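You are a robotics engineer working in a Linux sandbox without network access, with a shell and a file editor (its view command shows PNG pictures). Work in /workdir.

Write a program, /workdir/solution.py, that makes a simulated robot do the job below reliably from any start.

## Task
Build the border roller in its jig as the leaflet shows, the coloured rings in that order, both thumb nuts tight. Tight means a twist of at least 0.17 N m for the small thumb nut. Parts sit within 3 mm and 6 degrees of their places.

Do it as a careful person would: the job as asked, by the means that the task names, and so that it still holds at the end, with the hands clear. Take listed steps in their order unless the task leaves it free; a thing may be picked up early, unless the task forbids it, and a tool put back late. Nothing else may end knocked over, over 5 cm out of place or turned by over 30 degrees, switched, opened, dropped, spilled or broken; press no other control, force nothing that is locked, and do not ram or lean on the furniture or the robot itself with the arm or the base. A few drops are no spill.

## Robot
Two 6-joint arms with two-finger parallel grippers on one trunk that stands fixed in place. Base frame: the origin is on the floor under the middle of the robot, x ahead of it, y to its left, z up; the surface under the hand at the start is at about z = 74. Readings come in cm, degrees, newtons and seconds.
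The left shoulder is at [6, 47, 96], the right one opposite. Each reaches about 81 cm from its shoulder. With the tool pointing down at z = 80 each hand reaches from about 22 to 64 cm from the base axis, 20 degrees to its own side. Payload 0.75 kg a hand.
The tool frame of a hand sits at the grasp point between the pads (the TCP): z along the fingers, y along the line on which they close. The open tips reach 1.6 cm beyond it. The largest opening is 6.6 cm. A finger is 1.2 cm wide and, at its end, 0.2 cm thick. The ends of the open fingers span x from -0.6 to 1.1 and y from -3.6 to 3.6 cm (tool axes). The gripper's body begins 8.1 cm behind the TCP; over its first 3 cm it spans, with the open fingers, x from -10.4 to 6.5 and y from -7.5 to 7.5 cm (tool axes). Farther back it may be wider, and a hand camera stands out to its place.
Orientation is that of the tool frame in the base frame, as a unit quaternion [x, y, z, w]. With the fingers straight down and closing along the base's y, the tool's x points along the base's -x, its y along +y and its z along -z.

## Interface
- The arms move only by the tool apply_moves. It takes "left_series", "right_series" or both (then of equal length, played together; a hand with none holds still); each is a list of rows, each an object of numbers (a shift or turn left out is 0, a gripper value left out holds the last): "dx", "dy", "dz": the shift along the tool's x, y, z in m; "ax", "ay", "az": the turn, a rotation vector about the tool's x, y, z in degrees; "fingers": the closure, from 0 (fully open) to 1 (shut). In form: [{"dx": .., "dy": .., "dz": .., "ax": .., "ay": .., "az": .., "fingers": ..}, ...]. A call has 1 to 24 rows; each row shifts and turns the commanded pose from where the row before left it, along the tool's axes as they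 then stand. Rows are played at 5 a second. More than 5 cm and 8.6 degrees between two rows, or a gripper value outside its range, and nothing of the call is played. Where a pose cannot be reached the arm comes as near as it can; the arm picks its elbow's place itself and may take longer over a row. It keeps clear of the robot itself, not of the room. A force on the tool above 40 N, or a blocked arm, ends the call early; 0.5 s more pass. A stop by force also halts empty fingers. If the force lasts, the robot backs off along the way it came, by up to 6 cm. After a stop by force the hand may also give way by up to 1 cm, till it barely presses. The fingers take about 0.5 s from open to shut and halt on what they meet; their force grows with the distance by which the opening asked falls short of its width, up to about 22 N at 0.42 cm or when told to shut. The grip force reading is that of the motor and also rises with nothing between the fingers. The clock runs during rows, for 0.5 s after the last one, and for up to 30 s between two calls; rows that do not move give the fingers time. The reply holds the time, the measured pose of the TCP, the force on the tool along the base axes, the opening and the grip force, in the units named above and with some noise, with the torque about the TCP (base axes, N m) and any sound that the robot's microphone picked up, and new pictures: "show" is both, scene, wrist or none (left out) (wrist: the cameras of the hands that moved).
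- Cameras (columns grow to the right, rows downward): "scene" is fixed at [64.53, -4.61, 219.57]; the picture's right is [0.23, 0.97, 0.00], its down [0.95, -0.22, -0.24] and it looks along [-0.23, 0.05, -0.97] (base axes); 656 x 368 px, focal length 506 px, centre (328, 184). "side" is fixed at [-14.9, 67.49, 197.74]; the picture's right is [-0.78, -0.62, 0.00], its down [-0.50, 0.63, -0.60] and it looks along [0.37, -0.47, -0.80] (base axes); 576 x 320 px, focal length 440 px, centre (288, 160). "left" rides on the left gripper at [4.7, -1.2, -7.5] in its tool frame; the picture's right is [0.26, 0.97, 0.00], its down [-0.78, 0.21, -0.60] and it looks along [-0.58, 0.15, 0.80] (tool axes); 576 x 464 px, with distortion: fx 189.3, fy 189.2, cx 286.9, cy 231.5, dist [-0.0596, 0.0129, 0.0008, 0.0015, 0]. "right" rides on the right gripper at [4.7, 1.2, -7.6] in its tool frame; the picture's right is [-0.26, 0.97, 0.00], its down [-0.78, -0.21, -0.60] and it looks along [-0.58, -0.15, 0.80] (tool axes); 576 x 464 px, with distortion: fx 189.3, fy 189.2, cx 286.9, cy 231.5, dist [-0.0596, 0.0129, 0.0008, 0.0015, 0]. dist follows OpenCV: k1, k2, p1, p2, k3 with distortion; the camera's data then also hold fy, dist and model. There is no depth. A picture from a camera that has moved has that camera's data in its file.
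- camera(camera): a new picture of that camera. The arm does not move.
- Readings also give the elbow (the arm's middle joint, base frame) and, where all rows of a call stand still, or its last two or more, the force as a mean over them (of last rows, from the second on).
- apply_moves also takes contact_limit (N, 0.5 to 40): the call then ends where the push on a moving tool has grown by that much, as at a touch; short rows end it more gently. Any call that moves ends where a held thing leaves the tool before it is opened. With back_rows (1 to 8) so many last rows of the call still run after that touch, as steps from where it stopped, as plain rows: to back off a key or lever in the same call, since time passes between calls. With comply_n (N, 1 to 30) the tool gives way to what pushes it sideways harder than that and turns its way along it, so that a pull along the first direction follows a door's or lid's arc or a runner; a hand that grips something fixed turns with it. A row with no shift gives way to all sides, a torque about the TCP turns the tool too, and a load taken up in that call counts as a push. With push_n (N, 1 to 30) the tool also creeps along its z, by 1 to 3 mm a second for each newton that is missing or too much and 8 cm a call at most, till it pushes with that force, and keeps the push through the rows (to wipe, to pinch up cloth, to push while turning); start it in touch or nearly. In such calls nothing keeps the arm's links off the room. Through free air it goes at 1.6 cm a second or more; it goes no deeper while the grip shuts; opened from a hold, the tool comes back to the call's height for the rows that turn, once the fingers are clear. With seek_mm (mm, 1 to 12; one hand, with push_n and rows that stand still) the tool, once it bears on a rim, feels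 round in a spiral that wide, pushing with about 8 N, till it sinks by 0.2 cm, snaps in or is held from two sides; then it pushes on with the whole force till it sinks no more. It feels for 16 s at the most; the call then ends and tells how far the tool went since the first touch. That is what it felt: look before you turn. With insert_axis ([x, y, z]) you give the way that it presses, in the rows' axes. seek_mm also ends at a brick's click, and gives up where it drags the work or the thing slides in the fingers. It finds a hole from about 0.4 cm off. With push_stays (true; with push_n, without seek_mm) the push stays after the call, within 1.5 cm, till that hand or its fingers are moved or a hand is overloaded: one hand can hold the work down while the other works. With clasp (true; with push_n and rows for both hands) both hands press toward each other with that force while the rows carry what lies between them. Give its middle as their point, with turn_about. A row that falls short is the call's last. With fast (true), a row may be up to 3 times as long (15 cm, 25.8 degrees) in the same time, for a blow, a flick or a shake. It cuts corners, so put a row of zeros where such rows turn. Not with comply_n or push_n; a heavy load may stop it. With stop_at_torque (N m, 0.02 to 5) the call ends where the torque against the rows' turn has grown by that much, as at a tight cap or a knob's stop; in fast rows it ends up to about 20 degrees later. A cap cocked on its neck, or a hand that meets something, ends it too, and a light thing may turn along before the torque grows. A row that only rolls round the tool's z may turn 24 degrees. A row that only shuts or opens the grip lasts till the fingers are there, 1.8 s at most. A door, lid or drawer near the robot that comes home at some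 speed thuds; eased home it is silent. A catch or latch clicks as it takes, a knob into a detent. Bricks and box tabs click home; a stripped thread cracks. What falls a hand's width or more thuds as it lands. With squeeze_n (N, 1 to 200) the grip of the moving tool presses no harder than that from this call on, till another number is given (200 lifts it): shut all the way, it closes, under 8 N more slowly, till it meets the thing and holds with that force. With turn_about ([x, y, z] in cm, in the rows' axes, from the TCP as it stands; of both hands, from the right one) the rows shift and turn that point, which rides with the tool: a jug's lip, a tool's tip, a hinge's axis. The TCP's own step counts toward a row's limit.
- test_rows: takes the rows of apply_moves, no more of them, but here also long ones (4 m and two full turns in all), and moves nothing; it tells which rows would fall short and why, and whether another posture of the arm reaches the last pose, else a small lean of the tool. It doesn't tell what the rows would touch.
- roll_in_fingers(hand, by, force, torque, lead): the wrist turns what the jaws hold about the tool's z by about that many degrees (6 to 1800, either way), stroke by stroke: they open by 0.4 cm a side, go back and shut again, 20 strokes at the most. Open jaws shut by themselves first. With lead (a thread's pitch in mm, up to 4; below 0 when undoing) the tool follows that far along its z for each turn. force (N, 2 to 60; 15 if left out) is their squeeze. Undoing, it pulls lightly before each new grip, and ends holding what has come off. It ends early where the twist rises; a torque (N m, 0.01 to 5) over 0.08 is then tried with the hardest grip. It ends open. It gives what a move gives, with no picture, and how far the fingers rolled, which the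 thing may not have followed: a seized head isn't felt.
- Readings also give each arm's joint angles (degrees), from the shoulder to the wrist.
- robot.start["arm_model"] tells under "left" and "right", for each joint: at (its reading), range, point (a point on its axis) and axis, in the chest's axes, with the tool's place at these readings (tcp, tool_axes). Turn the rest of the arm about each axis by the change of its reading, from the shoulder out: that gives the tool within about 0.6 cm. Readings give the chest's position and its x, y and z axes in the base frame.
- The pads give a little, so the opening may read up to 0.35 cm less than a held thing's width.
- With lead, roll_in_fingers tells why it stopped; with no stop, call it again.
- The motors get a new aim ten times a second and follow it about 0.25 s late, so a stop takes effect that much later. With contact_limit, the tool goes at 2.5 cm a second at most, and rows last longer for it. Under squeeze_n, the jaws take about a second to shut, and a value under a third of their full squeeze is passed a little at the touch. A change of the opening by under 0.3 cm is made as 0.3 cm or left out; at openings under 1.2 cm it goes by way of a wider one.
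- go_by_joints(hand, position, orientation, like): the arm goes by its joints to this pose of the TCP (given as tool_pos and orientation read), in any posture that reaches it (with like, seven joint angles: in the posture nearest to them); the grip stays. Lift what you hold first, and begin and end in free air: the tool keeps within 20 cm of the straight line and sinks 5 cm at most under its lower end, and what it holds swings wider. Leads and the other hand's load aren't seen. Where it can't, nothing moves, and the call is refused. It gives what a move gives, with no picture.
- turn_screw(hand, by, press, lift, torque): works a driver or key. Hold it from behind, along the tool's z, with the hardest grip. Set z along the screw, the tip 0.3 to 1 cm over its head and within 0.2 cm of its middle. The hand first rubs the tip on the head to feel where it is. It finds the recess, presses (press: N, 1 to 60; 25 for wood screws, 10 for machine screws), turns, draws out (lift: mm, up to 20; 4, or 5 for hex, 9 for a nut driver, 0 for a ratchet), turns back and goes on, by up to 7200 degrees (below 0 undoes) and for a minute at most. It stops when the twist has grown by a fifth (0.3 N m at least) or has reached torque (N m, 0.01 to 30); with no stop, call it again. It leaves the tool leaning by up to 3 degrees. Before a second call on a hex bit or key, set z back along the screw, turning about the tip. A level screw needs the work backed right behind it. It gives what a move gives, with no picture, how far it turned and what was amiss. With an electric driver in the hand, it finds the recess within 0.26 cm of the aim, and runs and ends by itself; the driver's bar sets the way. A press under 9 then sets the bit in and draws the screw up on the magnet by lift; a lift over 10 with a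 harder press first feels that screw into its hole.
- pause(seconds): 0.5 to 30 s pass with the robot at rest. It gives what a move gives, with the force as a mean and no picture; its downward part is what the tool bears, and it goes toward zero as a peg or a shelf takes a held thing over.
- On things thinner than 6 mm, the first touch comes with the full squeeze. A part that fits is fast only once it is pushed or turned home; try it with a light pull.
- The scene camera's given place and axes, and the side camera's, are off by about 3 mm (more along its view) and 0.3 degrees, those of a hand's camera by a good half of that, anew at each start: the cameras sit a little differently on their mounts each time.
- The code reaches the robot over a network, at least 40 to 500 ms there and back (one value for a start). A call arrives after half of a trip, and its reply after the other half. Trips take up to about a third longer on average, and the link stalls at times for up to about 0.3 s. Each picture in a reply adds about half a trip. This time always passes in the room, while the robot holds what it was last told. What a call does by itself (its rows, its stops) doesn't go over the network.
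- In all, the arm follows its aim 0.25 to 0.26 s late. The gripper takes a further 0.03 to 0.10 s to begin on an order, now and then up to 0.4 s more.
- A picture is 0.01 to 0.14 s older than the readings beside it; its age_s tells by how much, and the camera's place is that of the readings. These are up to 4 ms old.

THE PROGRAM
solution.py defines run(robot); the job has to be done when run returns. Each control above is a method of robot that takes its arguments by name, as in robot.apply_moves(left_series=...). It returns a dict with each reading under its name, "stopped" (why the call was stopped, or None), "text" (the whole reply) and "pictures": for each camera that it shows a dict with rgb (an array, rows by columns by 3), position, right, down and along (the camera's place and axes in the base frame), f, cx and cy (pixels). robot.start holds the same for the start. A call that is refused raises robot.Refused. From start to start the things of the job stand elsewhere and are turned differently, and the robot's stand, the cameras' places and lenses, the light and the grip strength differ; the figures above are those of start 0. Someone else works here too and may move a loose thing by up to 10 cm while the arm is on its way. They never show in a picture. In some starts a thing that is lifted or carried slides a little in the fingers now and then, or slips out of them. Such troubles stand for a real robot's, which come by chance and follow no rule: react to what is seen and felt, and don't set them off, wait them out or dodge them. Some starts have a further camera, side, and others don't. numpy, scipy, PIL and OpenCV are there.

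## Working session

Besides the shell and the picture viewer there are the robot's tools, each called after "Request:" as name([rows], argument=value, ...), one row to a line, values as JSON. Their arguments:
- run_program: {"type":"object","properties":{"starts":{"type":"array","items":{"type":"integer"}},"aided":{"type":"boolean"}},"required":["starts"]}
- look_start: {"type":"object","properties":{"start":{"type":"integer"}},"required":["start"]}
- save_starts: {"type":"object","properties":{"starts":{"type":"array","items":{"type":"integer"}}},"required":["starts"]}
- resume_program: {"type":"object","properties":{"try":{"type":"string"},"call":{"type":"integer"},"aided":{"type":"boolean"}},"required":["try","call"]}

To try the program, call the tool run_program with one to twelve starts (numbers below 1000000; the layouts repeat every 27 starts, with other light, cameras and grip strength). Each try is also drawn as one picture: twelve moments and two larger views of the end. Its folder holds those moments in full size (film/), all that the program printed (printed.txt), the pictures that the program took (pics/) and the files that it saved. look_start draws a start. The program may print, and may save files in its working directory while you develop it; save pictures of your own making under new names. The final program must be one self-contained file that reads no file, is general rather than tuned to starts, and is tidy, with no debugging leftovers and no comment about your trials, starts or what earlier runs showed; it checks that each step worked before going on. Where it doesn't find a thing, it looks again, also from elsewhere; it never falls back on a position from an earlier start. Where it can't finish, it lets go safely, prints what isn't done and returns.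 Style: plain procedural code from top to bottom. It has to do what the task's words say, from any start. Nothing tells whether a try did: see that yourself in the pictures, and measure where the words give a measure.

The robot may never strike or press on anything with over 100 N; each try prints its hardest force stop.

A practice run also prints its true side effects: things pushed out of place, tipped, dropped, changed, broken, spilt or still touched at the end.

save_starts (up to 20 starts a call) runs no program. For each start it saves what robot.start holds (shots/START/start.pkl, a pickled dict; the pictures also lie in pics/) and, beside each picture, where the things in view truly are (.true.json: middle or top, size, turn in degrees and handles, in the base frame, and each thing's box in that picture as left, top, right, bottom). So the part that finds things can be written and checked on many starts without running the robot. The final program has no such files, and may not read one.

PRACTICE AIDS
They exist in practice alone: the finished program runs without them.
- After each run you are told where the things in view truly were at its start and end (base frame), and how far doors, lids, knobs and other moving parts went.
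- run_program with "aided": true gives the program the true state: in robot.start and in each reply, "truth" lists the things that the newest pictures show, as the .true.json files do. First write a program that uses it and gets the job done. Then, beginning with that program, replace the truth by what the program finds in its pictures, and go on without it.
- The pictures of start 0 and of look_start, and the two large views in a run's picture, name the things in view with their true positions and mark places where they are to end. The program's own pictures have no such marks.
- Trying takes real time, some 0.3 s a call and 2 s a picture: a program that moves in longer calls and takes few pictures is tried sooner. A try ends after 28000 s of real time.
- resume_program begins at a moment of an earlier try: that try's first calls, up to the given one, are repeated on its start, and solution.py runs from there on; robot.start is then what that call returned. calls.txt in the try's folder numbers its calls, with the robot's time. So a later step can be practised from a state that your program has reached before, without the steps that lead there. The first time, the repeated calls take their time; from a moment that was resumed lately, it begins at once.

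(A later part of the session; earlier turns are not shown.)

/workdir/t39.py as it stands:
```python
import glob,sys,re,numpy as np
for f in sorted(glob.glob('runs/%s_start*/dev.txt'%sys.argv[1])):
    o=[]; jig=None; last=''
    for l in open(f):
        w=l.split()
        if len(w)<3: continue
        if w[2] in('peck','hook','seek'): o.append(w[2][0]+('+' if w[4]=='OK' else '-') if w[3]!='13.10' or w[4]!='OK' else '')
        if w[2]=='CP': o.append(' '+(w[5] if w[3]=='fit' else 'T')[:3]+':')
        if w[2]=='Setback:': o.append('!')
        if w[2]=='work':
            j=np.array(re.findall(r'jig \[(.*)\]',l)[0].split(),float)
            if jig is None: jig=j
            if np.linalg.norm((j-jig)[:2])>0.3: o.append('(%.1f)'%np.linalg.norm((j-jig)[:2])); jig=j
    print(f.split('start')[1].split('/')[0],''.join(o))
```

Request:
run_program(starts=[3,13,20,0,2,4,5,7,8,11,12,14])

```text
start 3: the program ran to its end; ended at 1814 s after 944 calls; force stops 0; side effects: none; picture: runs/031_start3/film.png
truly, at the start (base frame, cm): white bush middle [33.5, -16.4, 74.4], turned -54.0 degrees; square core middle [59.5, 12.5, 79.1], turned -90.0 degrees; black bar ring middle [53.2, 33.5, 75.3], turned -165.0 degrees; red dot ring middle [64.5, -17.2, 75.4], turned -126.0 degrees; yellow diamond ring middle [37.7, 24.0, 75.4], turned -4.0 degrees; green leaf ring middle [37.9, -32.4, 75.7], turned -87.0 degrees; yellow diamond ring middle [59.4, 20.7, 75.4], turned 139.0 degrees; red dot ring middle [48.2, 11.2, 75.4], turned -3.0 degrees; black bar ring middle [38.4, -7.7, 75.3], turned -145.0 degrees; end disc middle [47.7, -35.1, 75.3], turned -56.0 degrees; white bush middle [62.4, 3.0, 75.3], turned 69.0 degrees; blue side plate middle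 [60.5, -26.5, 76.0], turned -90.0 degrees; small thumb nut middle [47.9, -19.3, 75.6], turned 59.0 degrees; small thumb nut middle [53.6, -20.5, 75.6], turned 127.0 degrees; blue roller frame middle [54.5, -4.6, 81.4], turned -90.0 degrees; roller work board middle [51.0, -1.0, 76.0], turned -90.0 degrees
truly, at the end (base frame, cm): white bush middle [56.6, 2.4, 75.9], turned 11.0 degrees; square core middle [56.6, 2.4, 80.5], turned -115.0 degrees; black bar ring middle [56.6, 2.4, 83.5], turned -115.0 degrees; red dot ring middle [56.5, 2.4, 82.6], turned -115.0 degrees; yellow diamond ring middle [56.5, 2.4, 81.6], turned 65.0 degrees; green leaf ring middle [56.6, 2.4, 80.3], turned -115.0 degrees; yellow diamond ring middle [56.5, 2.4, 79.0], turned 155.0 degrees; red dot ring middle [56.6, 2.5, 78.0], turned -25.0 degrees; black bar ring middle [56.6, 2.4, 77.1], turned -113.0 degrees; end disc middle [56.5, 2.4, 84.3], turned -25.0 degrees; white bush middle [56.6, 2.5, 85.2], turned 75.0 degrees; blue side plate middle [56.3, 0.0, 86.0], turned -94.0 degrees; small thumb nut middle [56.6, 2.4, 87.0], turned -41.0 degrees; small thumb nut middle [56.2, -2.3, 87.0], turned 95.0 degrees
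832 Setback: a pose is beyond the reach of the left arm
944 The roller is built and both nuts are tight.
real 3094 s

start 13: the program ran to its end; ended at 1647 s after 815 calls; force stops 0; side effects: none; picture: runs/031_start13/film.png
truly, at the start (base frame, cm): white bush middle [28.0, -11.7, 74.4], turned 18.0 degrees; square core middle [54.5, 12.5, 79.1], turned -90.0 degrees; black bar ring middle [46.3, 36.4, 75.3], turned -154.0 degrees; red dot ring middle [45.0, -20.0, 75.4], turned -77.0 degrees; yellow diamond ring middle [34.4, 24.9, 75.4], turned 160.0 degrees; green leaf ring middle [50.0, -36.2, 75.7], turned 89.0 degrees; yellow diamond ring middle [57.5, 21.5, 75.4], turned 151.0 degrees; red dot ring middle [44.5, 12.5, 75.4], turned -25.0 degrees; black bar ring middle [35.4, -20.9, 75.3], turned 78.0 degrees; end disc middle [49.1, -28.2, 75.3], turned 72.0 degrees; white bush middle [36.5, -2.0, 75.3], turned -33.0 degrees; blue side plate middle [55.5, -26.5, 76.0], turned -90.0 degrees; small thumb nut middle [64.4, -19.8, 74.7], turned -113.0 degrees; small thumb nut middle [40.9, -8.4, 75.6], turned -115.0 degrees; blue roller frame middle [49.5, -4.6, 81.4], turned -90.0 degrees; roller work board middle [46.0, -1.0, 76.0], turned -90.0 degrees
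truly, at the end (base frame, cm): white bush middle [50.4, 3.3, 85.2], turned 24.0 degrees; square core middle [50.4, 3.3, 80.5], turned -143.0 degrees; black bar ring middle [50.4, 3.4, 77.1], turned 37.0 degrees; red dot ring middle [50.4, 3.4, 82.6], turned 38.0 degrees; yellow diamond ring middle [50.4, 3.4, 81.6], turned 37.0 degrees; green leaf ring middle [50.4, 3.3, 80.3], turned -142.0 degrees; yellow diamond ring middle [50.4, 3.3, 79.0], turned 37.0 degrees; red dot ring middle [50.4, 3.4, 78.0], turned -143.0 degrees; black bar ring middle [50.4, 3.4, 83.5], turned 38.0 degrees; end disc middle [50.4, 3.4, 84.3], turned 38.0 degrees; white bush middle [50.5, 3.3, 75.9], turned -49.0 degrees; blue side plate middle [50.4, 0.9, 86.0], turned -93.0 degrees; small thumb nut middle [50.5, 3.3, 87.0], turned -100.0 degrees; small thumb nut middle [50.3, -1.4, 87.0], turned -125.0 degrees
67 Setback: the core has slipped in the left hand
427 Setback: the side plate is not down on its seat
439 Setback: the fingers missed the side plate
445 Setback: the side plate is not down on its seat
641 Setback: the fingers missed a nut
815 The roller is built and both nuts are tight.
real 2557 s

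start 20: the program ran to its end; ended at 1757 s after 755 calls; force stops 0; side effects: none; picture: runs/031_start20/film.png
truly, at the start (base frame, cm): white bush middle [28.5, 13.5, 74.4], turned -117.0 degrees; square core middle [57.4, 13.0, 79.1], turned 109.0 degrees; black bar ring middle [55.0, 28.1, 75.3], turned 92.0 degrees; red dot ring middle [61.6, -9.5, 75.4], turned 164.0 degrees; yellow diamond ring middle [37.6, 25.4, 75.4], turned -87.0 degrees; green leaf ring middle [34.5, -36.4, 75.7], turned -59.0 degrees; yellow diamond ring middle [62.8, 21.2, 75.2], turned -82.0 degrees; red dot ring middle [44.6, 9.0, 75.4], turned -178.0 degrees; black bar ring middle [59.6, -0.3, 75.3], turned -30.0 degrees; end disc middle [52.3, -37.3, 75.3], turned 134.0 degrees; white bush middle [55.7, -14.5, 75.3], turned -77.0 degrees; blue side plate middle [55.5, -26.5, 76.0], turned -90.0 degrees; small thumb nut middle [44.4, -9.1, 75.6], turned -62.0 degrees; small thumb nut middle [34.9, -23.1, 75.6], turned 59.0 degrees; blue roller frame middle [49.5, -4.6, 81.4], turned -90.0 degrees; roller work board middle [46.0, -1.0, 76.0], turned -90.0 degrees
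truly, at the end (base frame, cm): white bush middle [49.8, 3.2, 75.9], turned -173.0 degrees; square core middle [49.7, 3.2, 80.5], turned 122.0 degrees; black bar ring middle [49.7, 3.2, 83.5], turned -58.0 degrees; red dot ring middle [49.7, 3.2, 82.6], turned -148.0 degrees; yellow diamond ring middle [49.7, 3.2, 79.0], turned 123.0 degrees; green leaf ring middle [49.7, 3.2, 80.3], turned 33.0 degrees; yellow diamond ring middle [49.7, 3.2, 81.6], turned -148.0 degrees; red dot ring middle [49.8, 3.2, 78.0], turned 122.0 degrees; black bar ring middle [49.8, 3.2, 77.1], turned 32.0 degrees; end disc middle [49.7, 3.2, 84.3], turned 122.0 degrees; white bush middle [49.7, 3.2, 85.2], turned -58.0 degrees; blue side plate middle [49.7, 0.8, 86.0], turned -92.0 degrees; small thumb nut middle [49.5, -1.5, 87.0], turned -85.0 degrees; small thumb nut middle [49.7, 3.2, 87.0], turned 117.0 degrees
107 Setback: the black ring is not where it was
118 Setback: the black ring is not where it was
755 The roller is built and both nuts are tight.
real 2748 s

start 0: the program crashed; ended at 755 s after 350 calls; force stops 0; side effects: none; picture: runs/031_start0/film.png
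truly, at the start (base frame, cm): white bush middle [25.6, 6.1, 75.3], turned 26.0 degrees; square core middle [54.8, 15.2, 79.1], turned -169.0 degrees; black bar ring middle [37.7, 40.0, 75.3], turned -55.0 degrees; red dot ring middle [43.1, -15.4, 75.4], turned 57.0 degrees; yellow diamond ring middle [35.1, 30.1, 75.4], turned -162.0 degrees; green leaf ring middle [40.4, -31.3, 75.7], turned -88.0 degrees; yellow diamond ring middle [55.3, 24.4, 75.4], turned 161.0 degrees; red dot ring middle [44.1, 19.2, 75.4], turned 109.0 degrees; black bar ring middle [52.2, -4.3, 75.3], turned -5.0 degrees; end disc middle [55.1, -29.5, 75.3], turned -5.0 degrees; white bush middle [30.4, -6.0, 75.3], turned 118.0 degrees; blue side plate middle [50.5, -21.5, 76.0], turned -90.0 degrees; small thumb nut middle [36.7, -7.1, 75.6], turned 26.0 degrees; small thumb nut middle [51.9, -14.0, 75.6], turned -4.0 degrees; blue roller frame middle [44.5, 0.4, 81.4], turned -90.0 degrees; roller work board middle [41.0, 4.0, 76.0], turned -90.0 degrees
truly, at the end (base frame, cm): white bush middle [25.6, 6.1, 75.3], turned 26.0 degrees; square core middle [44.4, 8.2, 80.5], turned -130.0 degrees; black bar ring middle [44.4, 8.2, 83.5], turned -40.0 degrees; red dot ring middle [44.4, 8.2, 82.6], turned 50.0 degrees; yellow diamond ring middle [44.4, 8.1, 81.6], turned 50.0 degrees; green leaf ring middle [44.4, 8.1, 80.3], turned 51.0 degrees; yellow diamond ring middle [44.4, 8.2, 79.0], turned 141.0 degrees; red dot ring middle [44.4, 8.2, 78.0], turned 139.0 degrees; black bar ring middle [44.4, 8.1, 77.1], turned -41.0 degrees; end disc middle [44.4, 8.2, 84.3], turned 143.0 degrees; white bush middle [44.4, 8.2, 75.9], turned 134.0 degrees; blue side plate middle [50.5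, -21.5, 76.0], turned -90.0 degrees; small thumb nut middle [36.7, -7.1, 75.6], turned 26.0 degrees; small thumb nut middle [51.9, -14.0, 75.6], turned -4.0 degrees; blue roller frame middle [44.5, 0.5, 81.5], turned -89.0 degrees
93 Setback: the black ring has slipped in the right hand
314 Setback: the fingers missed the bush
326 Setback: the fingers missed the bush
337 Setback: the fingers missed the bush
338 Setback: the bush is not where it was
344 Setback: the bush is not where it was
real 1047 s
Traceback (most recent call last):
  File "solution.py", line 1872, in run
    try: dev_run(robot)
         ~~~~~~~^^^^^^^
  File "solution.py", line 1876, in dev_run
    _run(Spy(robot))
    ~~~~^^^^^^^^^^^^
  File "solution.py", line 1790, in run
    work()
    ~~~~^^
  File "solution.py", line 1799, in work
    next_step(setbacks)
    ~~~~~~~~~^^^^^^^^^^
  File "solution.py", line 1838, in g
    r = f(*a, **k); after(r, *a, **k); return r
  File "solution.py", line 1767, in next_step
    fit_next(ORDER[len(fitted())])
    ~~~~~~~~^^^^^^^^^^^^^^^^^^^^^^
  File "solution.py", line 1749, in fit_next
    put_on(fetch(kind))
           ~~~~~^^^^^^
  File "solution.py", line 1461, in fetch
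    take(hand, part, G)
    ~~~~^^^^^^^^^^^^^^^
  File "solution.py", line 1838, in g
    r = f(*a, **k); after(r, *a, **k); return r
  File "solution.py", line 1375, in take
    see_again(part, travel(hand, shifted(part['T'] @ G, (5.5 if kind == 'core' else 4.5) * EZ), wide(kind), show=True))
                    ~~~~~~^^^^^^^^^^^^^^^^^^^^^^^^^^^^^^^^^^^^^^^^^^^^^^^^^^^^^^^^^^^^^^^^^^^^^^^^^^^^^^^^^^^^^^^^^^^^
  File "solution.py", line 902, in travel
    return follow(hand, best[1], opening, show)
  File "solution.py", line 765, in follow
    reply = send(hand, aims + aims[-1:] * (2 if show else 0), opening, show)
  File "solution.py", line 733, in send
    reply = note(S['robot'].apply_moves(**{hand + '_series': batch}, **pictures, **options))
                 ~~~~~~~~~~~~~~~~~~~~~~^^^^^^^^^^^^^^^^^^^^^^^^^^^^^^^^^^^^^^^^^^^^^^^^^^^^
  File "solution.py", line 1825, in call
    r = f(**kw); DEV['n'] += 1; DEV['last'] = r
Refused: row 10 steps farther than a row can; nothing moved

start 2: the program ran to its end; ended at 1558 s after 741 calls; force stops 0; side effects: none; picture: runs/031_start2/film.png
truly, at the start (base frame, cm): white bush middle [27.6, -3.5, 75.3], turned -98.0 degrees; square core middle [47.5, 17.9, 79.1], turned -177.0 degrees; black bar ring middle [41.8, 42.2, 75.3], turned -108.0 degrees; red dot ring middle [58.1, -10.6, 75.1], turned -3.0 degrees; yellow diamond ring middle [28.5, 24.9, 75.4], turned 71.0 degrees; green leaf ring middle [28.3, -23.0, 75.7], turned 86.0 degrees; yellow diamond ring middle [52.4, 25.8, 75.4], turned -71.0 degrees; red dot ring middle [39.5, 17.5, 75.4], turned -25.0 degrees; black bar ring middle [37.2, -12.0, 75.3], turned -102.0 degrees; end disc middle [35.1, -31.0, 75.3], turned -164.0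 degrees; white bush middle [51.9, 7.9, 75.3], turned 79.0 degrees; blue side plate middle [50.5, -21.5, 76.0], turned -90.0 degrees; small thumb nut middle [29.6, 2.5, 75.6], turned -169.0 degrees; small thumb nut middle [40.2, -4.4, 75.6], turned 2.0 degrees; blue roller frame middle [44.5, 0.4, 81.4], turned -90.0 degrees; roller work board middle [41.0, 4.0, 76.0], turned -90.0 degrees
truly, at the end (base frame, cm): white bush middle [45.7, 7.2, 75.9], turned -144.0 degrees; square core middle [45.6, 7.3, 80.5], turned 150.0 degrees; black bar ring middle [45.6, 7.3, 83.5], turned 150.0 degrees; red dot ring middle [45.7, 7.3, 82.6], turned -30.0 degrees; yellow diamond ring middle [45.6, 7.3, 81.6], turned -30.0 degrees; green leaf ring middle [45.7, 7.3, 80.3], turned 150.0 degrees; yellow diamond ring middle [45.7, 7.3, 79.0], turned 150.0 degrees; red dot ring middle [45.6, 7.3, 78.0], turned -120.0 degrees; black bar ring middle [45.6, 7.2, 77.1], turned -120.0 degrees; end disc middle [45.6, 7.3, 84.3], turned -30.0 degrees; white bush middle [45.6, 7.3, 85.2], turned -149.0 degrees; blue side plate middle [45.5, 5.0, 86.0], turned -93.0 degrees; small thumb nut middle [45.7, 7.2, 87.0], turned -170.0 degrees; small thumb nut middle [45.4, 2.5, 87.0], turned -43.0 degrees
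233 Setback: the fingers missed the red ring
561 Setback: the left arm was stopped: stopped in row 15 (left hand): the held thing left the tool; the commanded pose is now the measured one
741 The roller is built and both nuts are tight.
real 2543 s

start 4: the program ran to its end; ended at 1785 s after 786 calls; force stops 0; side effects: none; picture: runs/031_start4/film.png
truly, at the start (base frame, cm): white bush middle [34.6, 24.1, 75.0], turned 159.0 degrees; square core middle [59.9, 10.7, 79.1], turned 11.0 degrees; black bar ring middle [51.4, 36.8, 75.3], turned -48.0 degrees; red dot ring middle [53.1, -18.9, 75.4], turned -64.0 degrees; yellow diamond ring middle [37.3, 18.0, 75.4], turned -167.0 degrees; green leaf ring middle [36.6, -36.6, 75.7], turned -32.0 degrees; yellow diamond ring middle [66.0, 21.0, 75.4], turned 169.0 degrees; red dot ring middle [50.7, 11.4, 75.4], turned 154.0 degrees; black bar ring middle [38.7, -18.5, 75.3], turned 113.0 degrees; end disc middle [55.3, -34.3, 75.3], turned 9.0 degrees; white bush middle [66.0, -18.0, 75.3], turned 149.0 degrees; blue side plate middle [60.5, -26.5, 76.0], turned -90.0 degrees; small thumb nut middle [45.7, -9.3, 75.6], turned -134.0 degrees; small thumb nut middle [66.4, -11.7, 75.6], turned -44.0 degrees; blue roller frame middle [54.5, -4.6, 81.4], turned -90.0 degrees; roller work board middle [51.0, -1.0, 76.0], turned -90.0 degrees
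truly, at the end (base frame, cm): square core middle [54.7, 3.3, 80.5], turned 46.0 degrees; black bar ring middle [54.7, 3.3, 77.1], turned -132.0 degrees; red dot ring middle [54.7, 3.3, 82.6], turned -133.0 degrees; yellow diamond ring middle [54.6, 3.2, 81.6], turned -133.0 degrees; green leaf ring middle [54.6, 3.2, 80.3], turned 46.0 degrees; yellow diamond ring middle [54.7, 3.3, 79.0], turned 136.0 degrees; red dot ring middle [54.7, 3.3, 78.0], turned 138.0 degrees; black bar ring middle [54.7, 3.3, 83.5], turned 46.0 degrees; end disc middle [54.6, 3.3, 84.3], turned 46.0 degrees; white bush middle [54.7, 3.3, 85.2], turned 167.0 degrees; blue side plate middle [54.5, 0.8, 86.0], turned 88.0 degrees; small thumb nut middle [54.5, -1.5, 87.0], turned -130.0 degrees; small thumb nut middle [54.7, 3.2, 87.0], turned -40.0 degrees
786 The roller is built and both nuts are tight.
real 2780 s

start 5: the program ran to its end; ended at 257 s after 99 calls; force stops 6, the hardest at 52 N; side effects: none; picture: runs/031_start5/film.png
truly, at the start (base frame, cm): white bush middle [28.1, -4.0, 74.4], turned 87.0 degrees; square core middle [59.3, 11.5, 79.1], turned -46.0 degrees; black bar ring middle [45.5, 30.5, 75.3], turned -90.0 degrees; red dot ring middle [34.9, -23.2, 75.4], turned -97.0 degrees; yellow diamond ring middle [37.7, 25.9, 75.4], turned -165.0 degrees; green leaf ring middle [32.4, -37.2, 75.7], turned -72.0 degrees; yellow diamond ring middle [61.5, 22.8, 75.4], turned -62.0 degrees; red dot ring middle [44.5, 12.5, 75.4], turned -25.0 degrees; black bar ring middle [35.3, -12.4, 75.3], turned 76.0 degrees; end disc middle [43.1, -34.7, 75.3], turned 98.0 degrees; white bush middle [42.5, -16.1, 75.3], turned 111.0 degrees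; blue side plate middle [55.5, -26.5, 76.0], turned -90.0 degrees; small thumb nut middle [59.8, -10.2, 75.6], turned 23.0 degrees; small thumb nut middle [44.1, -8.9, 75.6], turned -84.0 degrees; blue roller frame middle [49.5, -4.6, 81.4], turned -90.0 degrees; roller work board middle [46.0, -1.0, 76.0], turned -90.0 degrees
truly, at the end (base frame, cm): white bush middle [27.6, -7.5, 74.4], turned 76.0 degrees; square core middle [60.0, 11.0, 79.1], turned -46.0 degrees; black bar ring middle [46.0, 29.9, 75.3], turned -89.0 degrees; red dot ring middle [36.0, -24.0, 75.4], turned -97.0 degrees; yellow diamond ring middle [38.2, 25.2, 75.4], turned -164.0 degrees; green leaf ring middle [33.6, -38.0, 75.7], turned -71.0 degrees; yellow diamond ring middle [62.0, 22.4, 75.4], turned -61.0 degrees; red dot ring middle [45.2, 11.9, 75.4], turned -24.0 degrees; black bar ring middle [36.3, -13.1, 75.3], turned 77.0 degrees; end disc middle [44.3, -35.3, 75.3], turned 99.0 degrees; white bush middle [43.5, -16.8, 75.3], turned 112.0 degrees; blue side plate middle [56.6, -27.0, 76.0], turned -89.0 degrees; small thumb nut middle [60.7, -10.7, 75.6], turned 24.0 degrees; small thumb nut middle [45.0, -9.5, 75.6], turned -84.0 degrees; roller work board middle [46.8, -1.6, 76.0], turned -89.0 degrees; blue roller frame middle [50.4, -5.2, 81.4], turned -89.0 degrees
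32 Setback: the fingers missed the bush
44 Setback: the fingers missed the bush
56 Setback: the fingers missed the bush
57 Setback: the bush is not where it was
63 Setback: the bush is not where it was
80 Setback: the fingers missed the bush
84 Setback: the left arm was stopped: stopped in row 2 (left hand): the force on the tool passed its limit at 46 N (the readings are from after the stop); the commanded pose is now the measured one
96 Setback: the fingers missed the bush
99 While clearing the hands: the left arm was stopped: stopped in row 2 (left hand): the force on the tool passed its limit at 40 N (the readings are from after the stop); the commanded pose is now the measured one
99 Not done: fit the bush, fit the core, fit the black ring, fit the red ring, fit the yellow ring, fit the green ring, fit the yellow ring, fit the red ring, fit the black ring, fit the end disc, fit the bush, fit the side plate, fit the nut, fit the nut, tighten a nut, tighten a nut.
real 361 s

start 7: the program ran to its end; ended at 1676 s after 726 calls; force stops 0; side effects: none; picture: runs/031_start7/film.png
truly, at the start (base frame, cm): white bush middle [28.3, -2.1, 74.4], turned 116.0 degrees; square core middle [57.9, 8.8, 79.1], turned -5.0 degrees; black bar ring middle [42.0, 32.0, 75.3], turned 103.0 degrees; red dot ring middle [36.4, -3.0, 75.4], turned 106.0 degrees; yellow diamond ring middle [33.2, 22.0, 75.4], turned -163.0 degrees; green leaf ring middle [34.9, -33.5, 75.7], turned -103.0 degrees; yellow diamond ring middle [54.5, 24.4, 75.4], turned 136.0 degrees; red dot ring middle [45.3, 10.0, 75.4], turned -116.0 degrees; black bar ring middle [33.8, -13.0, 75.3], turned 163.0 degrees; end disc middle [48.8, -36.1, 75.3], turned 97.0 degrees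; white bush middle [54.3, 1.1, 75.3], turned -153.0 degrees; blue side plate middle [55.5, -26.5, 76.0], turned -90.0 degrees; small thumb nut middle [56.8, -7.8, 75.6], turned 2.0 degrees; small thumb nut middle [60.9, -17.1, 75.6], turned 177.0 degrees; blue roller frame middle [49.5, -4.6, 81.4], turned -90.0 degrees; roller work board middle [46.0, -1.0, 76.0], turned -90.0 degrees
truly, at the end (base frame, cm): white bush middle [50.0, 3.3, 75.9], turned 65.0 degrees; square core middle [50.0, 3.3, 80.5], turned -55.0 degrees; black bar ring middle [50.0, 3.3, 83.5], turned -55.0 degrees; red dot ring middle [50.0, 3.3, 78.0], turned 125.0 degrees; yellow diamond ring middle [50.0, 3.3, 81.6], turned 126.0 degrees; green leaf ring middle [50.0, 3.3, 80.3], turned -144.0 degrees; yellow diamond ring middle [50.0, 3.3, 79.0], turned 126.0 degrees; red dot ring middle [50.0, 3.3, 82.6], turned -144.0 degrees; black bar ring middle [50.0, 3.3, 77.1], turned 125.0 degrees; end disc middle [50.0, 3.2, 84.3], turned -144.0 degrees; white bush middle [50.0, 3.3, 85.2], turned -159.0 degrees; blue side plate middle [49.9, 0.9, 86.0], turned -92.0 degrees; small thumb nut middle [50.0, 3.3, 87.0], turned -43.0 degrees; small thumb nut middle [49.8, -1.4, 87.0], turned -176.0 degrees
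149 Setback: the bush is not where it was
161 Setback: the bush is not where it was
173 Setback: the bush is not where it was
185 Setback: the bush is not where it was
726 The roller is built and both nuts are tight.
real 2639 s

start 8: the program ran to its end; ended at 1422 s after 707 calls; force stops 0; side effects: none; picture: runs/031_start8/film.png
truly, at the start (base frame, cm): white bush middle [28.8, -5.6, 74.4], turned 24.0 degrees; square core middle [61.0, 8.5, 79.1], turned -168.0 degrees; black bar ring middle [47.3, 33.1, 75.3], turned -17.0 degrees; red dot ring middle [57.2, -12.9, 75.4], turned -23.0 degrees; yellow diamond ring middle [40.1, 25.6, 75.4], turned 2.0 degrees; green leaf ring middle [33.2, -38.2, 75.7], turned -37.0 degrees; yellow diamond ring middle [60.9, 21.2, 75.4], turned 136.0 degrees; red dot ring middle [44.5, 12.5, 75.4], turned -25.0 degrees; black bar ring middle [35.2, -18.8, 75.3], turned 72.0 degrees; end disc middle [41.5, -31.2, 75.3], turned -5.0 degrees; white bush middle [43.5, -19.5, 75.3], turned -145.0 degrees; blue side plate middle [55.5, -26.5, 76.0], turned -90.0 degrees; small thumb nut middle [43.7, -12.3, 75.6], turned 76.0 degrees; small thumb nut middle [33.2, 0.1, 75.6], turned 69.0 degrees; blue roller frame middle [49.5, -4.6, 81.4], turned -90.0 degrees; roller work board middle [46.0, -1.0, 76.0], turned -90.0 degrees
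truly, at the end (base frame, cm): square core middle [50.7, 3.6, 80.5], turned -133.0 degrees; black bar ring middle [50.7, 3.6, 77.1], turned -132.0 degrees; red dot ring middle [50.7, 3.7, 82.6], turned -42.0 degrees; yellow diamond ring middle [50.7, 3.6, 81.6], turned 48.0 degrees; green leaf ring middle [50.7, 3.6, 80.3], turned -43.0 degrees; yellow diamond ring middle [50.7, 3.7, 79.0], turned 138.0 degrees; red dot ring middle [50.7, 3.7, 78.0], turned -42.0 degrees; black bar ring middle [50.7, 3.6, 83.5], turned 48.0 degrees; end disc middle [50.7, 3.6, 84.3], turned -42.0 degrees; white bush middle [50.7, 3.6, 85.2], turned 166.0 degrees; blue side plate middle [50.5, 1.3, 86.0], turned -91.0 degrees; small thumb nut middle [50.6, 3.6, 87.0], turned 78.0 degrees; small thumb nut middle [50.4, -1.1, 87.0], turned 39.0 degrees
223 Setback: the yellow ring has slipped in the left hand
707 The roller is built and both nuts are tight.
real 2354 s

start 11: the program ran to its end; ended at 1381 s after 637 calls; force stops 0; side effects: none; picture: runs/031_start11/film.png
truly, at the start (base frame, cm): white bush middle [28.2, 6.9, 74.4], turned 161.0 degrees; square core middle [52.3, 11.5, 79.1], turned 20.0 degrees; black bar ring middle [43.8, 27.5, 75.3], turned 110.0 degrees; red dot ring middle [34.7, -4.3, 75.4], turned -179.0 degrees; yellow diamond ring middle [33.5, 23.7, 75.4], turned 37.0 degrees; green leaf ring middle [33.2, -38.5, 75.7], turned -173.0 degrees; yellow diamond ring middle [58.2, 24.0, 75.4], turned 119.0 degrees; red dot ring middle [44.3, 14.1, 75.4], turned -163.0 degrees; black bar ring middle [36.0, -20.0, 75.3], turned -12.0 degrees; end disc middle [49.4, -27.0, 75.3], turned 109.0 degrees; white bush middle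 [56.8, -8.1, 75.3], turned 116.0 degrees; blue side plate middle [55.5, -26.5, 76.0], turned -90.0 degrees; small thumb nut middle [44.3, -9.6, 75.6], turned 136.0 degrees; small thumb nut middle [44.4, -14.3, 75.6], turned 62.0 degrees; blue roller frame middle [49.5, -4.6, 81.4], turned -90.0 degrees; roller work board middle [46.0, -1.0, 76.0], turned -90.0 degrees
truly, at the end (base frame, cm): white bush middle [49.8, 3.3, 75.9], turned 96.0 degrees; square core middle [49.8, 3.3, 80.5], turned 33.0 degrees; black bar ring middle [49.8, 3.3, 77.1], turned 123.0 degrees; red dot ring middle [49.8, 3.3, 78.0], turned -147.0 degrees; yellow diamond ring middle [49.8, 3.4, 81.6], turned 33.0 degrees; green leaf ring middle [49.8, 3.4, 80.3], turned 123.0 degrees; yellow diamond ring middle [49.7, 3.3, 79.0], turned 123.0 degrees; red dot ring middle [49.8, 3.4, 82.6], turned -147.0 degrees; black bar ring middle [49.8, 3.3, 83.5], turned -57.0 degrees; end disc middle [49.9, 3.3, 84.3], turned -147.0 degrees; white bush middle [49.8, 3.3, 85.2], turned 33.0 degrees; blue side plate middle [49.7, 1.0, 86.0], turned -94.0 degrees; small thumb nut middle [49.6, -1.4, 87.0], turned 92.0 degrees; small thumb nut middle [49.8, 3.3, 87.0], turned -123.0 degrees
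462 Setback: the nut is not where it was
637 The roller is built and both nuts are tight.
real 2286 s

start 12: the program ran to its end; ended at 1625 s after 743 calls; force stops 0; side effects: none; picture: runs/031_start12/film.png
truly, at the start (base frame, cm): white bush middle [28.1, 28.6, 74.4], turned -162.0 degrees; square core middle [61.3, 10.6, 79.1], turned 156.0 degrees; black bar ring middle [43.9, 36.3, 75.3], turned 147.0 degrees; red dot ring middle [57.8, -16.7, 75.4], turned 58.0 degrees; yellow diamond ring middle [39.1, 22.2, 75.4], turned -85.0 degrees; green leaf ring middle [36.5, -33.5, 75.7], turned -30.0 degrees; yellow diamond ring middle [62.7, 21.6, 75.2], turned 90.0 degrees; red dot ring middle [46.5, 14.1, 75.4], turned 131.0 degrees; black bar ring middle [61.7, -6.1, 75.3], turned -78.0 degrees; end disc middle [53.5, -34.2, 75.3], turned -10.0 degrees; white bush middle [36.5, 1.0, 75.3], turned -90.0 degrees; blue side plate middle [55.5, -26.5, 76.0], turned -90.0 degrees; small thumb nut middle [34.1, -3.3, 75.6], turned 101.0 degrees; small thumb nut middle [47.3, -23.6, 75.6], turned -110.0 degrees; blue roller frame middle [49.5, -4.6, 81.4], turned -90.0 degrees; roller work board middle [46.0, -1.0, 76.0], turned -90.0 degrees
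truly, at the end (base frame, cm): white bush middle [49.9, 3.3, 85.2], turned 166.0 degrees; square core middle [49.9, 3.3, 80.5], turned 128.0 degrees; black bar ring middle [49.9, 3.3, 77.1], turned 130.0 degrees; red dot ring middle [49.9, 3.2, 82.6], turned 38.0 degrees; yellow diamond ring middle [49.9, 3.3, 79.0], turned -52.0 degrees; green leaf ring middle [49.9, 3.3, 80.3], turned 38.0 degrees; yellow diamond ring middle [49.9, 3.2, 81.6], turned 38.0 degrees; red dot ring middle [49.9, 3.2, 78.0], turned 128.0 degrees; black bar ring middle [49.9, 3.2, 83.5], turned -52.0 degrees; end disc middle [49.9, 3.2, 84.3], turned -52.0 degrees; white bush middle [49.9, 3.3, 75.9], turned -63.0 degrees; blue side plate middle [49.8, 0.9, 86.0], turned 88.0 degrees; small thumb nut middle [49.7, -1.4, 87.0], turned 123.0 degrees; small thumb nut middle [49.9, 3.3, 87.0], turned -68.0 degrees
743 The roller is built and both nuts are tight.
real 2556 s

start 14: the program ran to its end; ended at 1602 s after 673 calls; force stops 0; side effects: none; picture: runs/031_start14/film.png
truly, at the start (base frame, cm): white bush middle [29.3, 12.4, 75.3], turned -8.0 degrees; square core middle [55.0, 17.0, 79.1], turned 166.0 degrees; black bar ring middle [43.0, 37.6, 75.3], turned -128.0 degrees; red dot ring middle [30.7, -6.9, 75.4], turned 84.0 degrees; yellow diamond ring middle [32.5, 27.9, 75.4], turned -26.0 degrees; green leaf ring middle [43.4, -25.2, 75.7], turned -134.0 degrees; yellow diamond ring middle [54.8, 24.4, 75.4], turned 90.0 degrees; red dot ring middle [41.3, 21.2, 75.4], turned -99.0 degrees; black bar ring middle [31.0, -15.0, 75.3], turned -12.0 degrees; end disc middle [27.7, -33.4, 75.3], turned 69.0 degrees; white bush middle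 [53.0, -3.2, 75.3], turned -63.0 degrees; blue side plate middle [50.5, -21.5, 76.0], turned -90.0 degrees; small thumb nut middle [50.3, 5.5, 75.6], turned 121.0 degrees; small thumb nut middle [59.0, -4.5, 74.7], turned -102.0 degrees; blue roller frame middle [44.5, 0.4, 81.4], turned -90.0 degrees; roller work board middle [41.0, 4.0, 76.0], turned -90.0 degrees
truly, at the end (base frame, cm): white bush middle [44.9, 8.0, 75.9], turned -90.0 degrees; square core middle [44.9, 8.0, 80.5], turned 136.0 degrees; black bar ring middle [44.9, 8.0, 83.5], turned 135.0 degrees; red dot ring middle [44.9, 8.0, 78.0], turned 46.0 degrees; yellow diamond ring middle [45.0, 8.0, 81.6], turned -44.0 degrees; green leaf ring middle [44.9, 7.9, 80.3], turned -134.0 degrees; yellow diamond ring middle [44.9, 8.0, 79.0], turned 46.0 degrees; red dot ring middle [45.0, 8.0, 82.6], turned 136.0 degrees; black bar ring middle [44.9, 8.0, 77.1], turned -44.0 degrees; end disc middle [45.0, 8.0, 84.3], turned 136.0 degrees; white bush middle [44.9, 8.0, 85.2], turned -64.0 degrees; blue side plate middle [44.9, 5.7, 86.0], turned -92.0 degrees; small thumb nut middle [44.8, 3.3, 87.0], turned -147.0 degrees; small thumb nut middle [45.0, 8.0, 87.0], turned -86.0 degrees
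128 Setback: the yellow ring is not where it was
673 The roller is built and both nuts are tight.
real 2555 s
```

```bash
cd /workdir; python t39.py 031; cat runs/031_start5/dev.txt | cut -c1-190; echo; awk '$1>=300' runs/031_start0/dev.txt | cut -c1-190; cat ov.py
```

```text
0  bus:p+ cor:p-p+ bla:! bla:h+ red:h+ yel:h+ gre:h+ yel:h+ red:h+ bla:h-h+ end:h+ bus:! bus:! bus:! bus:! bus:! bus:
11  bus:p+ cor:p-p-p-s+ bla:h+ red:h+ yel:h+ gre:h+ yel:h+ red:h+ bla:h+ end:h+ bus:p+ sid:p- nut: nut: nut:! nut:p-p-p- T:
12  bus:p+ cor:p-p-p-p-s+ bla:h+ red:h-h-h+ yel:h+ gre:h-h-h-h+ yel:h-h-h-h-h+ red:h+ bla:h+ end:h+ bus:p+ sid: nut: nut: nut: T:
13  bus:p-p+ cor:! cor:p-p-p-s+ bla:h+ red:h-h+ yel:h+ gre:h-h+ yel:h-h+ red:h-h+ bla:h+ end:h+ bus:p+ sid:p-p-p-! sid:! sid:! sid:p-p- nut:p- nut:(0.3)! nut: nut: T:(0.4)
14  bus:p+ cor:p+ bla: bla:h+ red:h+ yel:! yel:h+ gre:h+ yel:h+ red:h+ bla:h+ end:h+ bus:p+ sid:p- nut: nut: nut:p-p-p- T:(0.3)
2  bus:p-p+ cor:p+ bla:h+ red:h+ yel:h-h+ gre:h+ yel:h+ red:! red:h-h-h+ bla:h-h-h-h+ end:h+ bus:p+ sid: nut:p- nut:! nut:(1.3) nut: T:
20  bus:p+ cor:p-p-p+ bla:! bla:! bla: bla:h+ red:h+ yel:h+ gre:h+ yel:h+ red:h-h+ bla:h-h-h-h-h-h+ end:h+ bus:p-p-p-s+ sid:p-p- nut: nut: nut: T:
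3  bus:p+ cor:p-p-p-s+ bla: bla:h-h+ red:h-h-h-h-h-h+ yel:h-h+ gre:h-h-h-h-h+ yel:h-h-h+ red:h-h-h-h-h+ bla:h+ end:h+ bus:p-p-p-s+ sid: nut:p- nut: nut: T:(0.7)(0.4)(1.0)! T:
4  bus:p-p-p-s+ cor:p-p+ bla:h+ red:h+ yel:h+ gre:h+ yel:h-h-h+ red:h+ bla:h-h-h+ end:h+ bus:p+ sid:p- nut: nut: nut:p- T:
5  bus:! bus:! bus:! bus:! bus:! bus:! bus:! bus:!
7  bus:p+ cor:p-p-p-s-p-p-p-s-p+ bla:! bla:! bla:! bla:! bla:h+ red:h+ yel:h+ gre:h+ yel:h+ red:h+ bla:h-h+ end:h+ bus:p+ sid: nut: nut:(0.3) nut: T:
8  bus:p-p+ cor:p-p-p+ bla:h+ red:h+ yel:h+ gre:h+ yel:! yel: red:h+ bla:h-h-h-h-h+ end:h+ bus:p-p-p-s+ sid:p- nut: nut:(0.6)(0.4) nut:p- T:(0.4)
  20   59  list 14 True 14
  20   59 CP fit the bush real 157
  20   59  plan bush 0.87 left [28.73 -3.62 74.3 ]
  21   90      again 0.73 [-0.   -0.08 -0.18 -0.02 -0.05 -0.  ]
  23   92    TEXT ["left hand out of reach, approached as far as the arm can: row 3 (row 3: the arm would meet the robot's body; short by 0.7 cm and 0.0 degrees)"]
  23   92      again 0.66 [ 0.01 -0.02  0.   -0.    0.04 -0.  ]
  26   96    TEXT ["left hand out of reach, approached as far as the arm can: row 4 (row 4: the arm would meet the robot's body; short by 0.5 cm and 0.0 degrees)"]
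  28   99    TEXT ["left hand out of reach, approached as far as the arm can: row 5 (row 5: the arm would meet the robot's body; short by 0.7 cm and 0.0 degrees)"]
  29  100    TEXT ["left hand out of reach, approached as far as the arm can: row 3 (row 3: the arm would meet the robot's body; short by 0.4 cm and 0.0 degrees)"]
  30  102    TEXT ["left hand out of reach, approached as far as the arm can: row 3 (row 3: the arm would meet the robot's body; short by 0.5 cm and 0.0 degrees)"]
  32  105 Setback: the fingers missed the bush
  32  105 CP fit the bush real 202
  32  105  plan bush 0.85 left [28.74 -3.72 74.12]
  33  111      again 0.68 [-0.02  0.02 -0.03  0.02 -0.    0.  ]
  35  113    TEXT ["left hand out of reach, approached as far as the arm can: row 2 (row 2: the arm would meet the robot's body; short by 0.8 cm and 0.0 degrees)"]
  35  113      again 0.69 [-0.   -0.   -0.03 -0.03  0.02 -0.  ]
  36  114    TEXT ["left hand out of reach, approached as far as the arm can: row 2 (row 2: the arm would meet the robot's body; short by 0.4 cm and 0.0 degrees)"]
  37  115    TEXT ["left hand out of reach, approached as far as the arm can: row 2 (row 2: the arm would meet the robot's body; short by 0.6 cm and 1.0 degrees)"]
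  38  117    TEXT ["left hand out of reach, approached as far as the arm can: row 5 (row 5: the arm would meet the robot's body; short by 0.4 cm and 0.0 degrees)"]
  39  119    TEXT ["left hand out of reach, approached as far as the arm can: row 4 (row 4: the arm would meet the robot's body; short by 0.7 cm and 1.0 degrees)"]
  41  122    TEXT ["left hand out of reach, approached as far as the arm can: row 4 (row 4: the arm would meet the robot's body; short by 0.4 cm and 1.0 degrees)"]
  42  123    TEXT ["left hand out of reach, approached as far as the arm can: row 4 (row 4: the arm would meet the robot's body; short by 0.4 cm and 1.0 degrees)"]
  44  127 Setback: the fingers missed the bush
  44  127 CP fit the bush real 228
  44  127  plan bush 0.85 left [28.72 -3.7  74.06]
  45  132      again 0.74 [ 0.04  0.02  0.01  0.01 -0.04  0.  ]
  47  135    TEXT ["left hand out of reach, approached as far as the arm can: row 2 (row 2: the arm would meet the robot's body; short by 2.2 cm and 1.0 degrees)"]
  47  135      again 0.62 [ 0.03 -0.08  0.02 -0.    0.02 -0.  ]
  48  136    TEXT ["left hand out of reach, approached as far as the arm can: row 1 (row 1: the arm would meet the robot's body; short by 3.3 cm and 3.0 degrees)"]
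  56  148 Setback: the fingers missed the bush
  56  148 CP fit the bush real 250
  56  148  plan bush 0.85 left [28.79 -3.76 74.1 ]
  57  156 Setback: the bush is not where it was
  57  156 CP fit the bush real 261
  60  168  list 1 True 14
  60  168  plan bush 0.86 left [28.77 -5.55 73.99]
  63  182 Setback: the bush is not where it was
  63  182 CP fit the bush real 284
  66  194  list 1 True 14
  66  194  plan bush 0.86 left [28.78 -5.57 73.99]
  69  209      again 0.28 [ 0.02 -0.01  0.03 -0.01  0.01 -0.  ]
  70  210    TEXT ['stops so far: 1, the hardest at 52 N', 'stopped (left hand): the force on the tool passed its limit at 52 N (the readings are from after the stop); the commanded pose is 
  71  211    TEXT ["left hand out of reach, approached as far as the arm can: row 1 (row 1: the arm would meet the robot's body; short by 0.4 cm and 1.0 degrees)", 'stops so far: 1, the hard
  71  211      again 0.34 [-0.07 -0.08  0.02  0.01 -0.   -0.  ]
  72  213    TEXT ['stops so far: 1, the hardest at 52 N']
  73  214    TEXT ['stops so far: 1, the hardest at 52 N']
  74  216    TEXT ["left hand out of reach, approached as far as the arm can: row 3 (row 3: the arm would meet the robot's body; short by 1.6 cm and 4.0 degrees)", 'stops so far: 1, the hard
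  75  216    TEXT ["left hand out of reach, approached as far as the arm can: row 1 (row 1: the arm would meet the robot's body; short by 1.0 cm and 6.0 degrees)", 'stops so far: 1, the hard
  76  217    TEXT ["left hand out of reach, approached as far as the arm can: row 1 (row 1: the arm would meet the robot's body; short by 1.9 cm and 6.0 degrees)", 'stops so far: 1, the hard
  77  218    TEXT ["left hand out of reach, approached as far as the arm can: row 1 (row 1: the arm would meet the robot's body; short by 1.9 cm and 6.0 degrees)", 'stops so far: 1, the hard
  78  219    TEXT ["left hand out of reach, approached as far as the arm can: row 1 (row 1: the arm would meet the robot's body; short by 1.9 cm and 6.0 degrees)", 'stops so far: 1, the hard
  79  221    TEXT ['stops so far: 1, the hardest at 52 N']
  80  223    TEXT ['stops so far: 1, the hardest at 52 N']
  80  223 Setback: the fingers missed the bush
  80  223 CP fit the bush real 317
  80  223  plan bush 0.86 left [28.73 -5.67 74.04]
  81  230    TEXT ['stops so far: 1, the hardest at 52 N']
  81  230      again 0.79 [-0.2  -0.63  0.09 -0.05 -0.05  0.  ]
  82  231    TEXT ['stops so far: 1, the hardest at 52 N']
  83  232    TEXT ["left hand out of reach, approached as far as the arm can: row 1 (row 1: the arm would meet the robot's body; short by 0.9 cm and 2.0 degrees)", 'stops so far: 2, the hard
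  84  234    TEXT ['stops so far: 3, the hardest at 52 N', 'stopped (left hand): the force on the tool passed its limit at 48 N (the readings are from after the stop); the commanded pose is 
  84  234 Setback: the left arm was stopped: stopped in row 2 (left hand): the force on the tool passed its limit at 46 N (the readings are from after the stop); the commanded pose is now th
  84  234 CP fit the bush real 338
  84  234  plan bush 0.87 left [28.53 -6.3  74.13]
  85  239    TEXT ["left hand out of reach, approached as far as the arm can: row 1 (row 1: the arm would meet the robot's body; short by 0.5 cm and 1.0 degrees)", 'stops so far: 3, the hard
  85  239      again 0.67 [-0.05 -0.18  0.    0.    0.05 -0.  ]
  86  240    TEXT ['stops so far: 4, the hardest at 52 N', 'stopped (left hand): the force on the tool passed its limit at 40 N (the readings are from after the stop); the commanded pose is 
  87  242    TEXT ["left hand out of reach, approached as far as the arm can: row 1 (row 1: the arm would meet the robot's body; short by 2.0 cm and 4.0 degrees)", 'stops so far: 4, the hard
  87  242      again 0.72 [-0.24 -0.69 -0.01  0.08  0.03 -0.  ]
  88  243    TEXT ["left hand out of reach, approached as far as the arm can: row 1 (row 1: the arm would meet the robot's body; short by 1.2 cm and 4.0 degrees)", 'stops so far: 4, the hard
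  89  244    TEXT ["left hand out of reach, approached as far as the arm can: row 4 (row 4: the arm would meet the robot's body; short by 1.1 cm and 6.0 degrees)", 'stops so far: 4, the hard
  90  245    TEXT ["left hand out of reach, approached as far as the arm can: row 1 (row 1: the arm would meet the robot's body; short by 0.9 cm and 6.0 degrees)", 'stops so far: 4, the hard
  91  247    TEXT ["left hand out of reach, approached as far as the arm can: row 7 (row 7: the arm would meet the robot's body; short by 0.5 cm and 3.0 degrees)", 'stops so far: 4, the hard
  92  248    TEXT ["left hand out of reach, approached as far as the arm can: row 1 (row 1: the arm would meet the robot's body; short by 0.4 cm and 7.0 degrees)", 'stops so far: 4, the hard
  93  250    TEXT ["left hand out of reach, approached as far as the arm can: row 4 (row 4: the arm would meet the robot's body; short by 0.5 cm and 7.0 degrees)", 'stops so far: 4, the hard
  94  251    TEXT ["left hand out of reach, approached as far as the arm can: row 1 (row 1: the arm would meet the robot's body; short by 0.8 cm and 7.0 degrees)", 'stops so far: 4, the hard
  95  252    TEXT ['stops so far: 4, the hardest at 52 N']
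  96  253    TEXT ["left hand out of reach, approached as far as the arm can: row 1 (row 1: the arm would meet the robot's body; short by 3.2 cm and 2.0 degrees)", 'stops so far: 4, the hard
  96  253 Setback: the fingers missed the bush
  97  254    TEXT ['stops so far: 4, the hardest at 52 N']
  98  256    TEXT ["left hand out of reach, approached as far as the arm can: row 1 (row 1: the arm would meet the robot's body; short by 0.9 cm and 0.0 degrees)", 'stops so far: 5, the hard
  99  257    TEXT ['stops so far: 6, the hardest at 52 N', 'stopped (left hand): the force on the tool passed its limit at 51 N (the readings are from after the stop); the commanded pose is 
  99  257 While clearing the hands: the left arm was stopped: stopped in row 2 (left hand): the force on the tool passed its limit at 40 N (the readings are from after the stop); the command
  99  257 Not done: fit the bush, fit the core, fit the black ring, fit the red ring, fit the yellow ring, fit the green ring, fit the yellow ring, fit the red ring, fit the black ring, fit 

 301  654      work 0.60 moved [-0.   -0.12  0.05 -0.17] jig [41.39  3.74 74.99]
 301  654      axle 0.90 [ 0.    0.01 -0.06]
 301  654      colour 0.58
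 301  654 CP fit the bush real 975
 301  654  plan bush 0.86 right [25.99  5.9  75.05]
 303  662      again 0.75 [-0.04 -0.02 -0.07  0.07 -0.07 -0.  ]
 305  665    TEXT ["right hand out of reach, approached as far as the arm can: row 4 (row 4: the arm would meet the robot's body; short by 0.8 cm and 0.0 degrees)"]
 305  665      again 0.75 [-0.01 -0.   -0.   -0.01  0.01 -0.  ]
 308  668    TEXT ["right hand out of reach, approached as far as the arm can: row 3 (row 3: the arm would meet the robot's body; short by 0.5 cm and 0.0 degrees)"]
 310  671    TEXT ["right hand out of reach, approached as far as the arm can: row 4 (row 4: the arm would meet the robot's body; short by 0.9 cm and 0.0 degrees)"]
 312  674    TEXT ["right hand out of reach, approached as far as the arm can: row 4 (row 4: the arm would meet the robot's body; short by 0.8 cm and 0.0 degrees)"]
 314  677 Setback: the fingers missed the bush
 314  677 CP fit the bush real 991
 314  677  plan bush 0.86 right [25.94  5.88 74.98]
 315  680      again 0.69 [ 0.04  0.01 -0.   -0.04  0.01 -0.  ]
 317  682    TEXT ["right hand out of reach, approached as far as the arm can: row 2 (row 2: the arm would meet the robot's body; short by 1.5 cm and 0.0 degrees)"]
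 317  682      again 0.76 [-0.04 -0.04  0.01  0.02  0.    0.  ]
 318  683    TEXT ["right hand out of reach, approached as far as the arm can: row 2 (row 2: the arm would meet the robot's body; short by 0.3 cm and 0.0 degrees)"]
 320  686    TEXT ["right hand out of reach, approached as far as the arm can: row 3 (row 3: the arm would meet the robot's body; short by 0.5 cm and 1.0 degrees)"]
 321  687    TEXT ["right hand out of reach, approached as far as the arm can: row 3 (row 3: the arm would meet the robot's body; short by 0.7 cm and 1.0 degrees)"]
 323  690    TEXT ["right hand out of reach, approached as far as the arm can: row 3 (row 3: the arm would meet the robot's body; short by 0.4 cm and 1.0 degrees)"]
 324  691    TEXT ["right hand out of reach, approached as far as the arm can: row 3 (row 3: the arm would meet the robot's body; short by 0.5 cm and 1.0 degrees)"]
 326  694 Setback: the fingers missed the bush
 326  694 CP fit the bush real 1003
 326  694  plan bush 0.86 right [25.93  5.85 74.99]
 327  698      again 0.69 [ 0.03  0.04 -0.03 -0.01  0.01 -0.  ]
 328  699    TEXT ["right hand out of reach, approached as far as the arm can: row 2 (row 2: the arm would meet the robot's body; short by 0.4 cm and 0.0 degrees)"]
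 328  699      again 0.68 [-0.09 -0.   -0.05  0.01  0.02  0.  ]
 329  700    TEXT ["right hand out of reach, approached as far as the arm can: row 2 (row 2: the arm would meet the robot's body; short by 0.3 cm and 1.0 degrees)"]
 330  702    TEXT ["right hand out of reach, approached as far as the arm can: row 3 (row 3: the arm would meet the robot's body; short by 0.5 cm and 2.0 degrees)"]
 331  704    TEXT ["right hand out of reach, approached as far as the arm can: row 6 (row 6: the arm would meet the robot's body; short by 0.6 cm and 2.0 degrees)"]
 332  706    TEXT ["right hand out of reach, approached as far as the arm can: row 6 (row 6: the arm would meet the robot's body; short by 0.8 cm and 3.0 degrees)"]
 333  708    TEXT ["right hand out of reach, approached as far as the arm can: row 9 (row 9: the arm would meet the robot's body; short by 0.7 cm and 3.0 degrees)"]
 337  719 Setback: the fingers missed the bush
 337  719 CP fit the bush real 1020
 337  719  plan bush 0.86 right [25.87  5.89 74.91]
 338  721    TEXT ['right hand out of reach, approached as far as the arm can: row 2 (row 2: the arm is stretched; short by 3.9 cm and 3.0 degrees)']
 338  721 Setback: the bush is not where it was
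 338  721 CP fit the bush real 1023
 339  723    TEXT ['right hand out of reach, approached as far as the arm can: row 3 (row 3: joint 2 at its end (1 is at the shoulder); short by 1.2 cm and 6.0 degrees)']
 341  730  list 1 True 14
 341  730  plan bush 0.86 right [26.04  5.84 74.89]
 343  739    TEXT ['right hand out of reach, approached as far as the arm can: row 16 (row 16: joint 2 at its end (1 is at the shoulder); short by 0.8 cm and 2.0 degrees)']
 344  740    TEXT ['right hand out of reach, approached as far as the arm can: row 2 (row 2: joint 2 at its end (1 is at the shoulder); short by 3.9 cm and 6.0 degrees)']
 344  740 Setback: the bush is not where it was
 344  740 CP fit the bush real 1036
 345  741    TEXT ['right hand out of reach, approached as far as the arm can: row 1 (row 1: joint 2 at its end (1 is at the shoulder); short by 4.1 cm and 4.0 degrees)']
 347  749  list 1 True 14
 347  749  plan bush 0.86 right [26.03  5.84 74.89]
exec(open('dev.py').read())
# ov.py run start size half n... : overlay of see_work fit
DEV={}
V,log,s=load(int(sys.argv[1]),sys.argv[2]); size,half=int(sys.argv[3]),int(sys.argv[4])
ims=[]
for n in sys.argv[5:]:
    plain=n.endswith('p'); n=int(n.rstrip('p'))
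    v=[v for v in V if v['n']==n][0]; S.clear(); S.update(pickle.loads(pickle.dumps(v['S']))); hand=v['hand']
    see_work(hand,v); arm=S[hand]
    held=[(KINDS[arm['part']['kind']]['shapes'],arm['part']['T'])] if arm['part'] else []
    uvs=[edges_of(v,FRAME,S['frame'],bodies()+held)[1]]+[edges_of(v,s_,T,bodies()+held)[1] for s_,T in held]+[np.concatenate([edges_of(v,KINDS[p['kind']]['shapes'],p['T'],bodies()+held)[1] for p in fitted()]+[np.zeros((0,2))])]
    ims.append(zoom(v,[] if plain else uvs,size,np.array([287,175.]),half,n))
save('a',grid(ims,min(len(ims),1600//size)))
```

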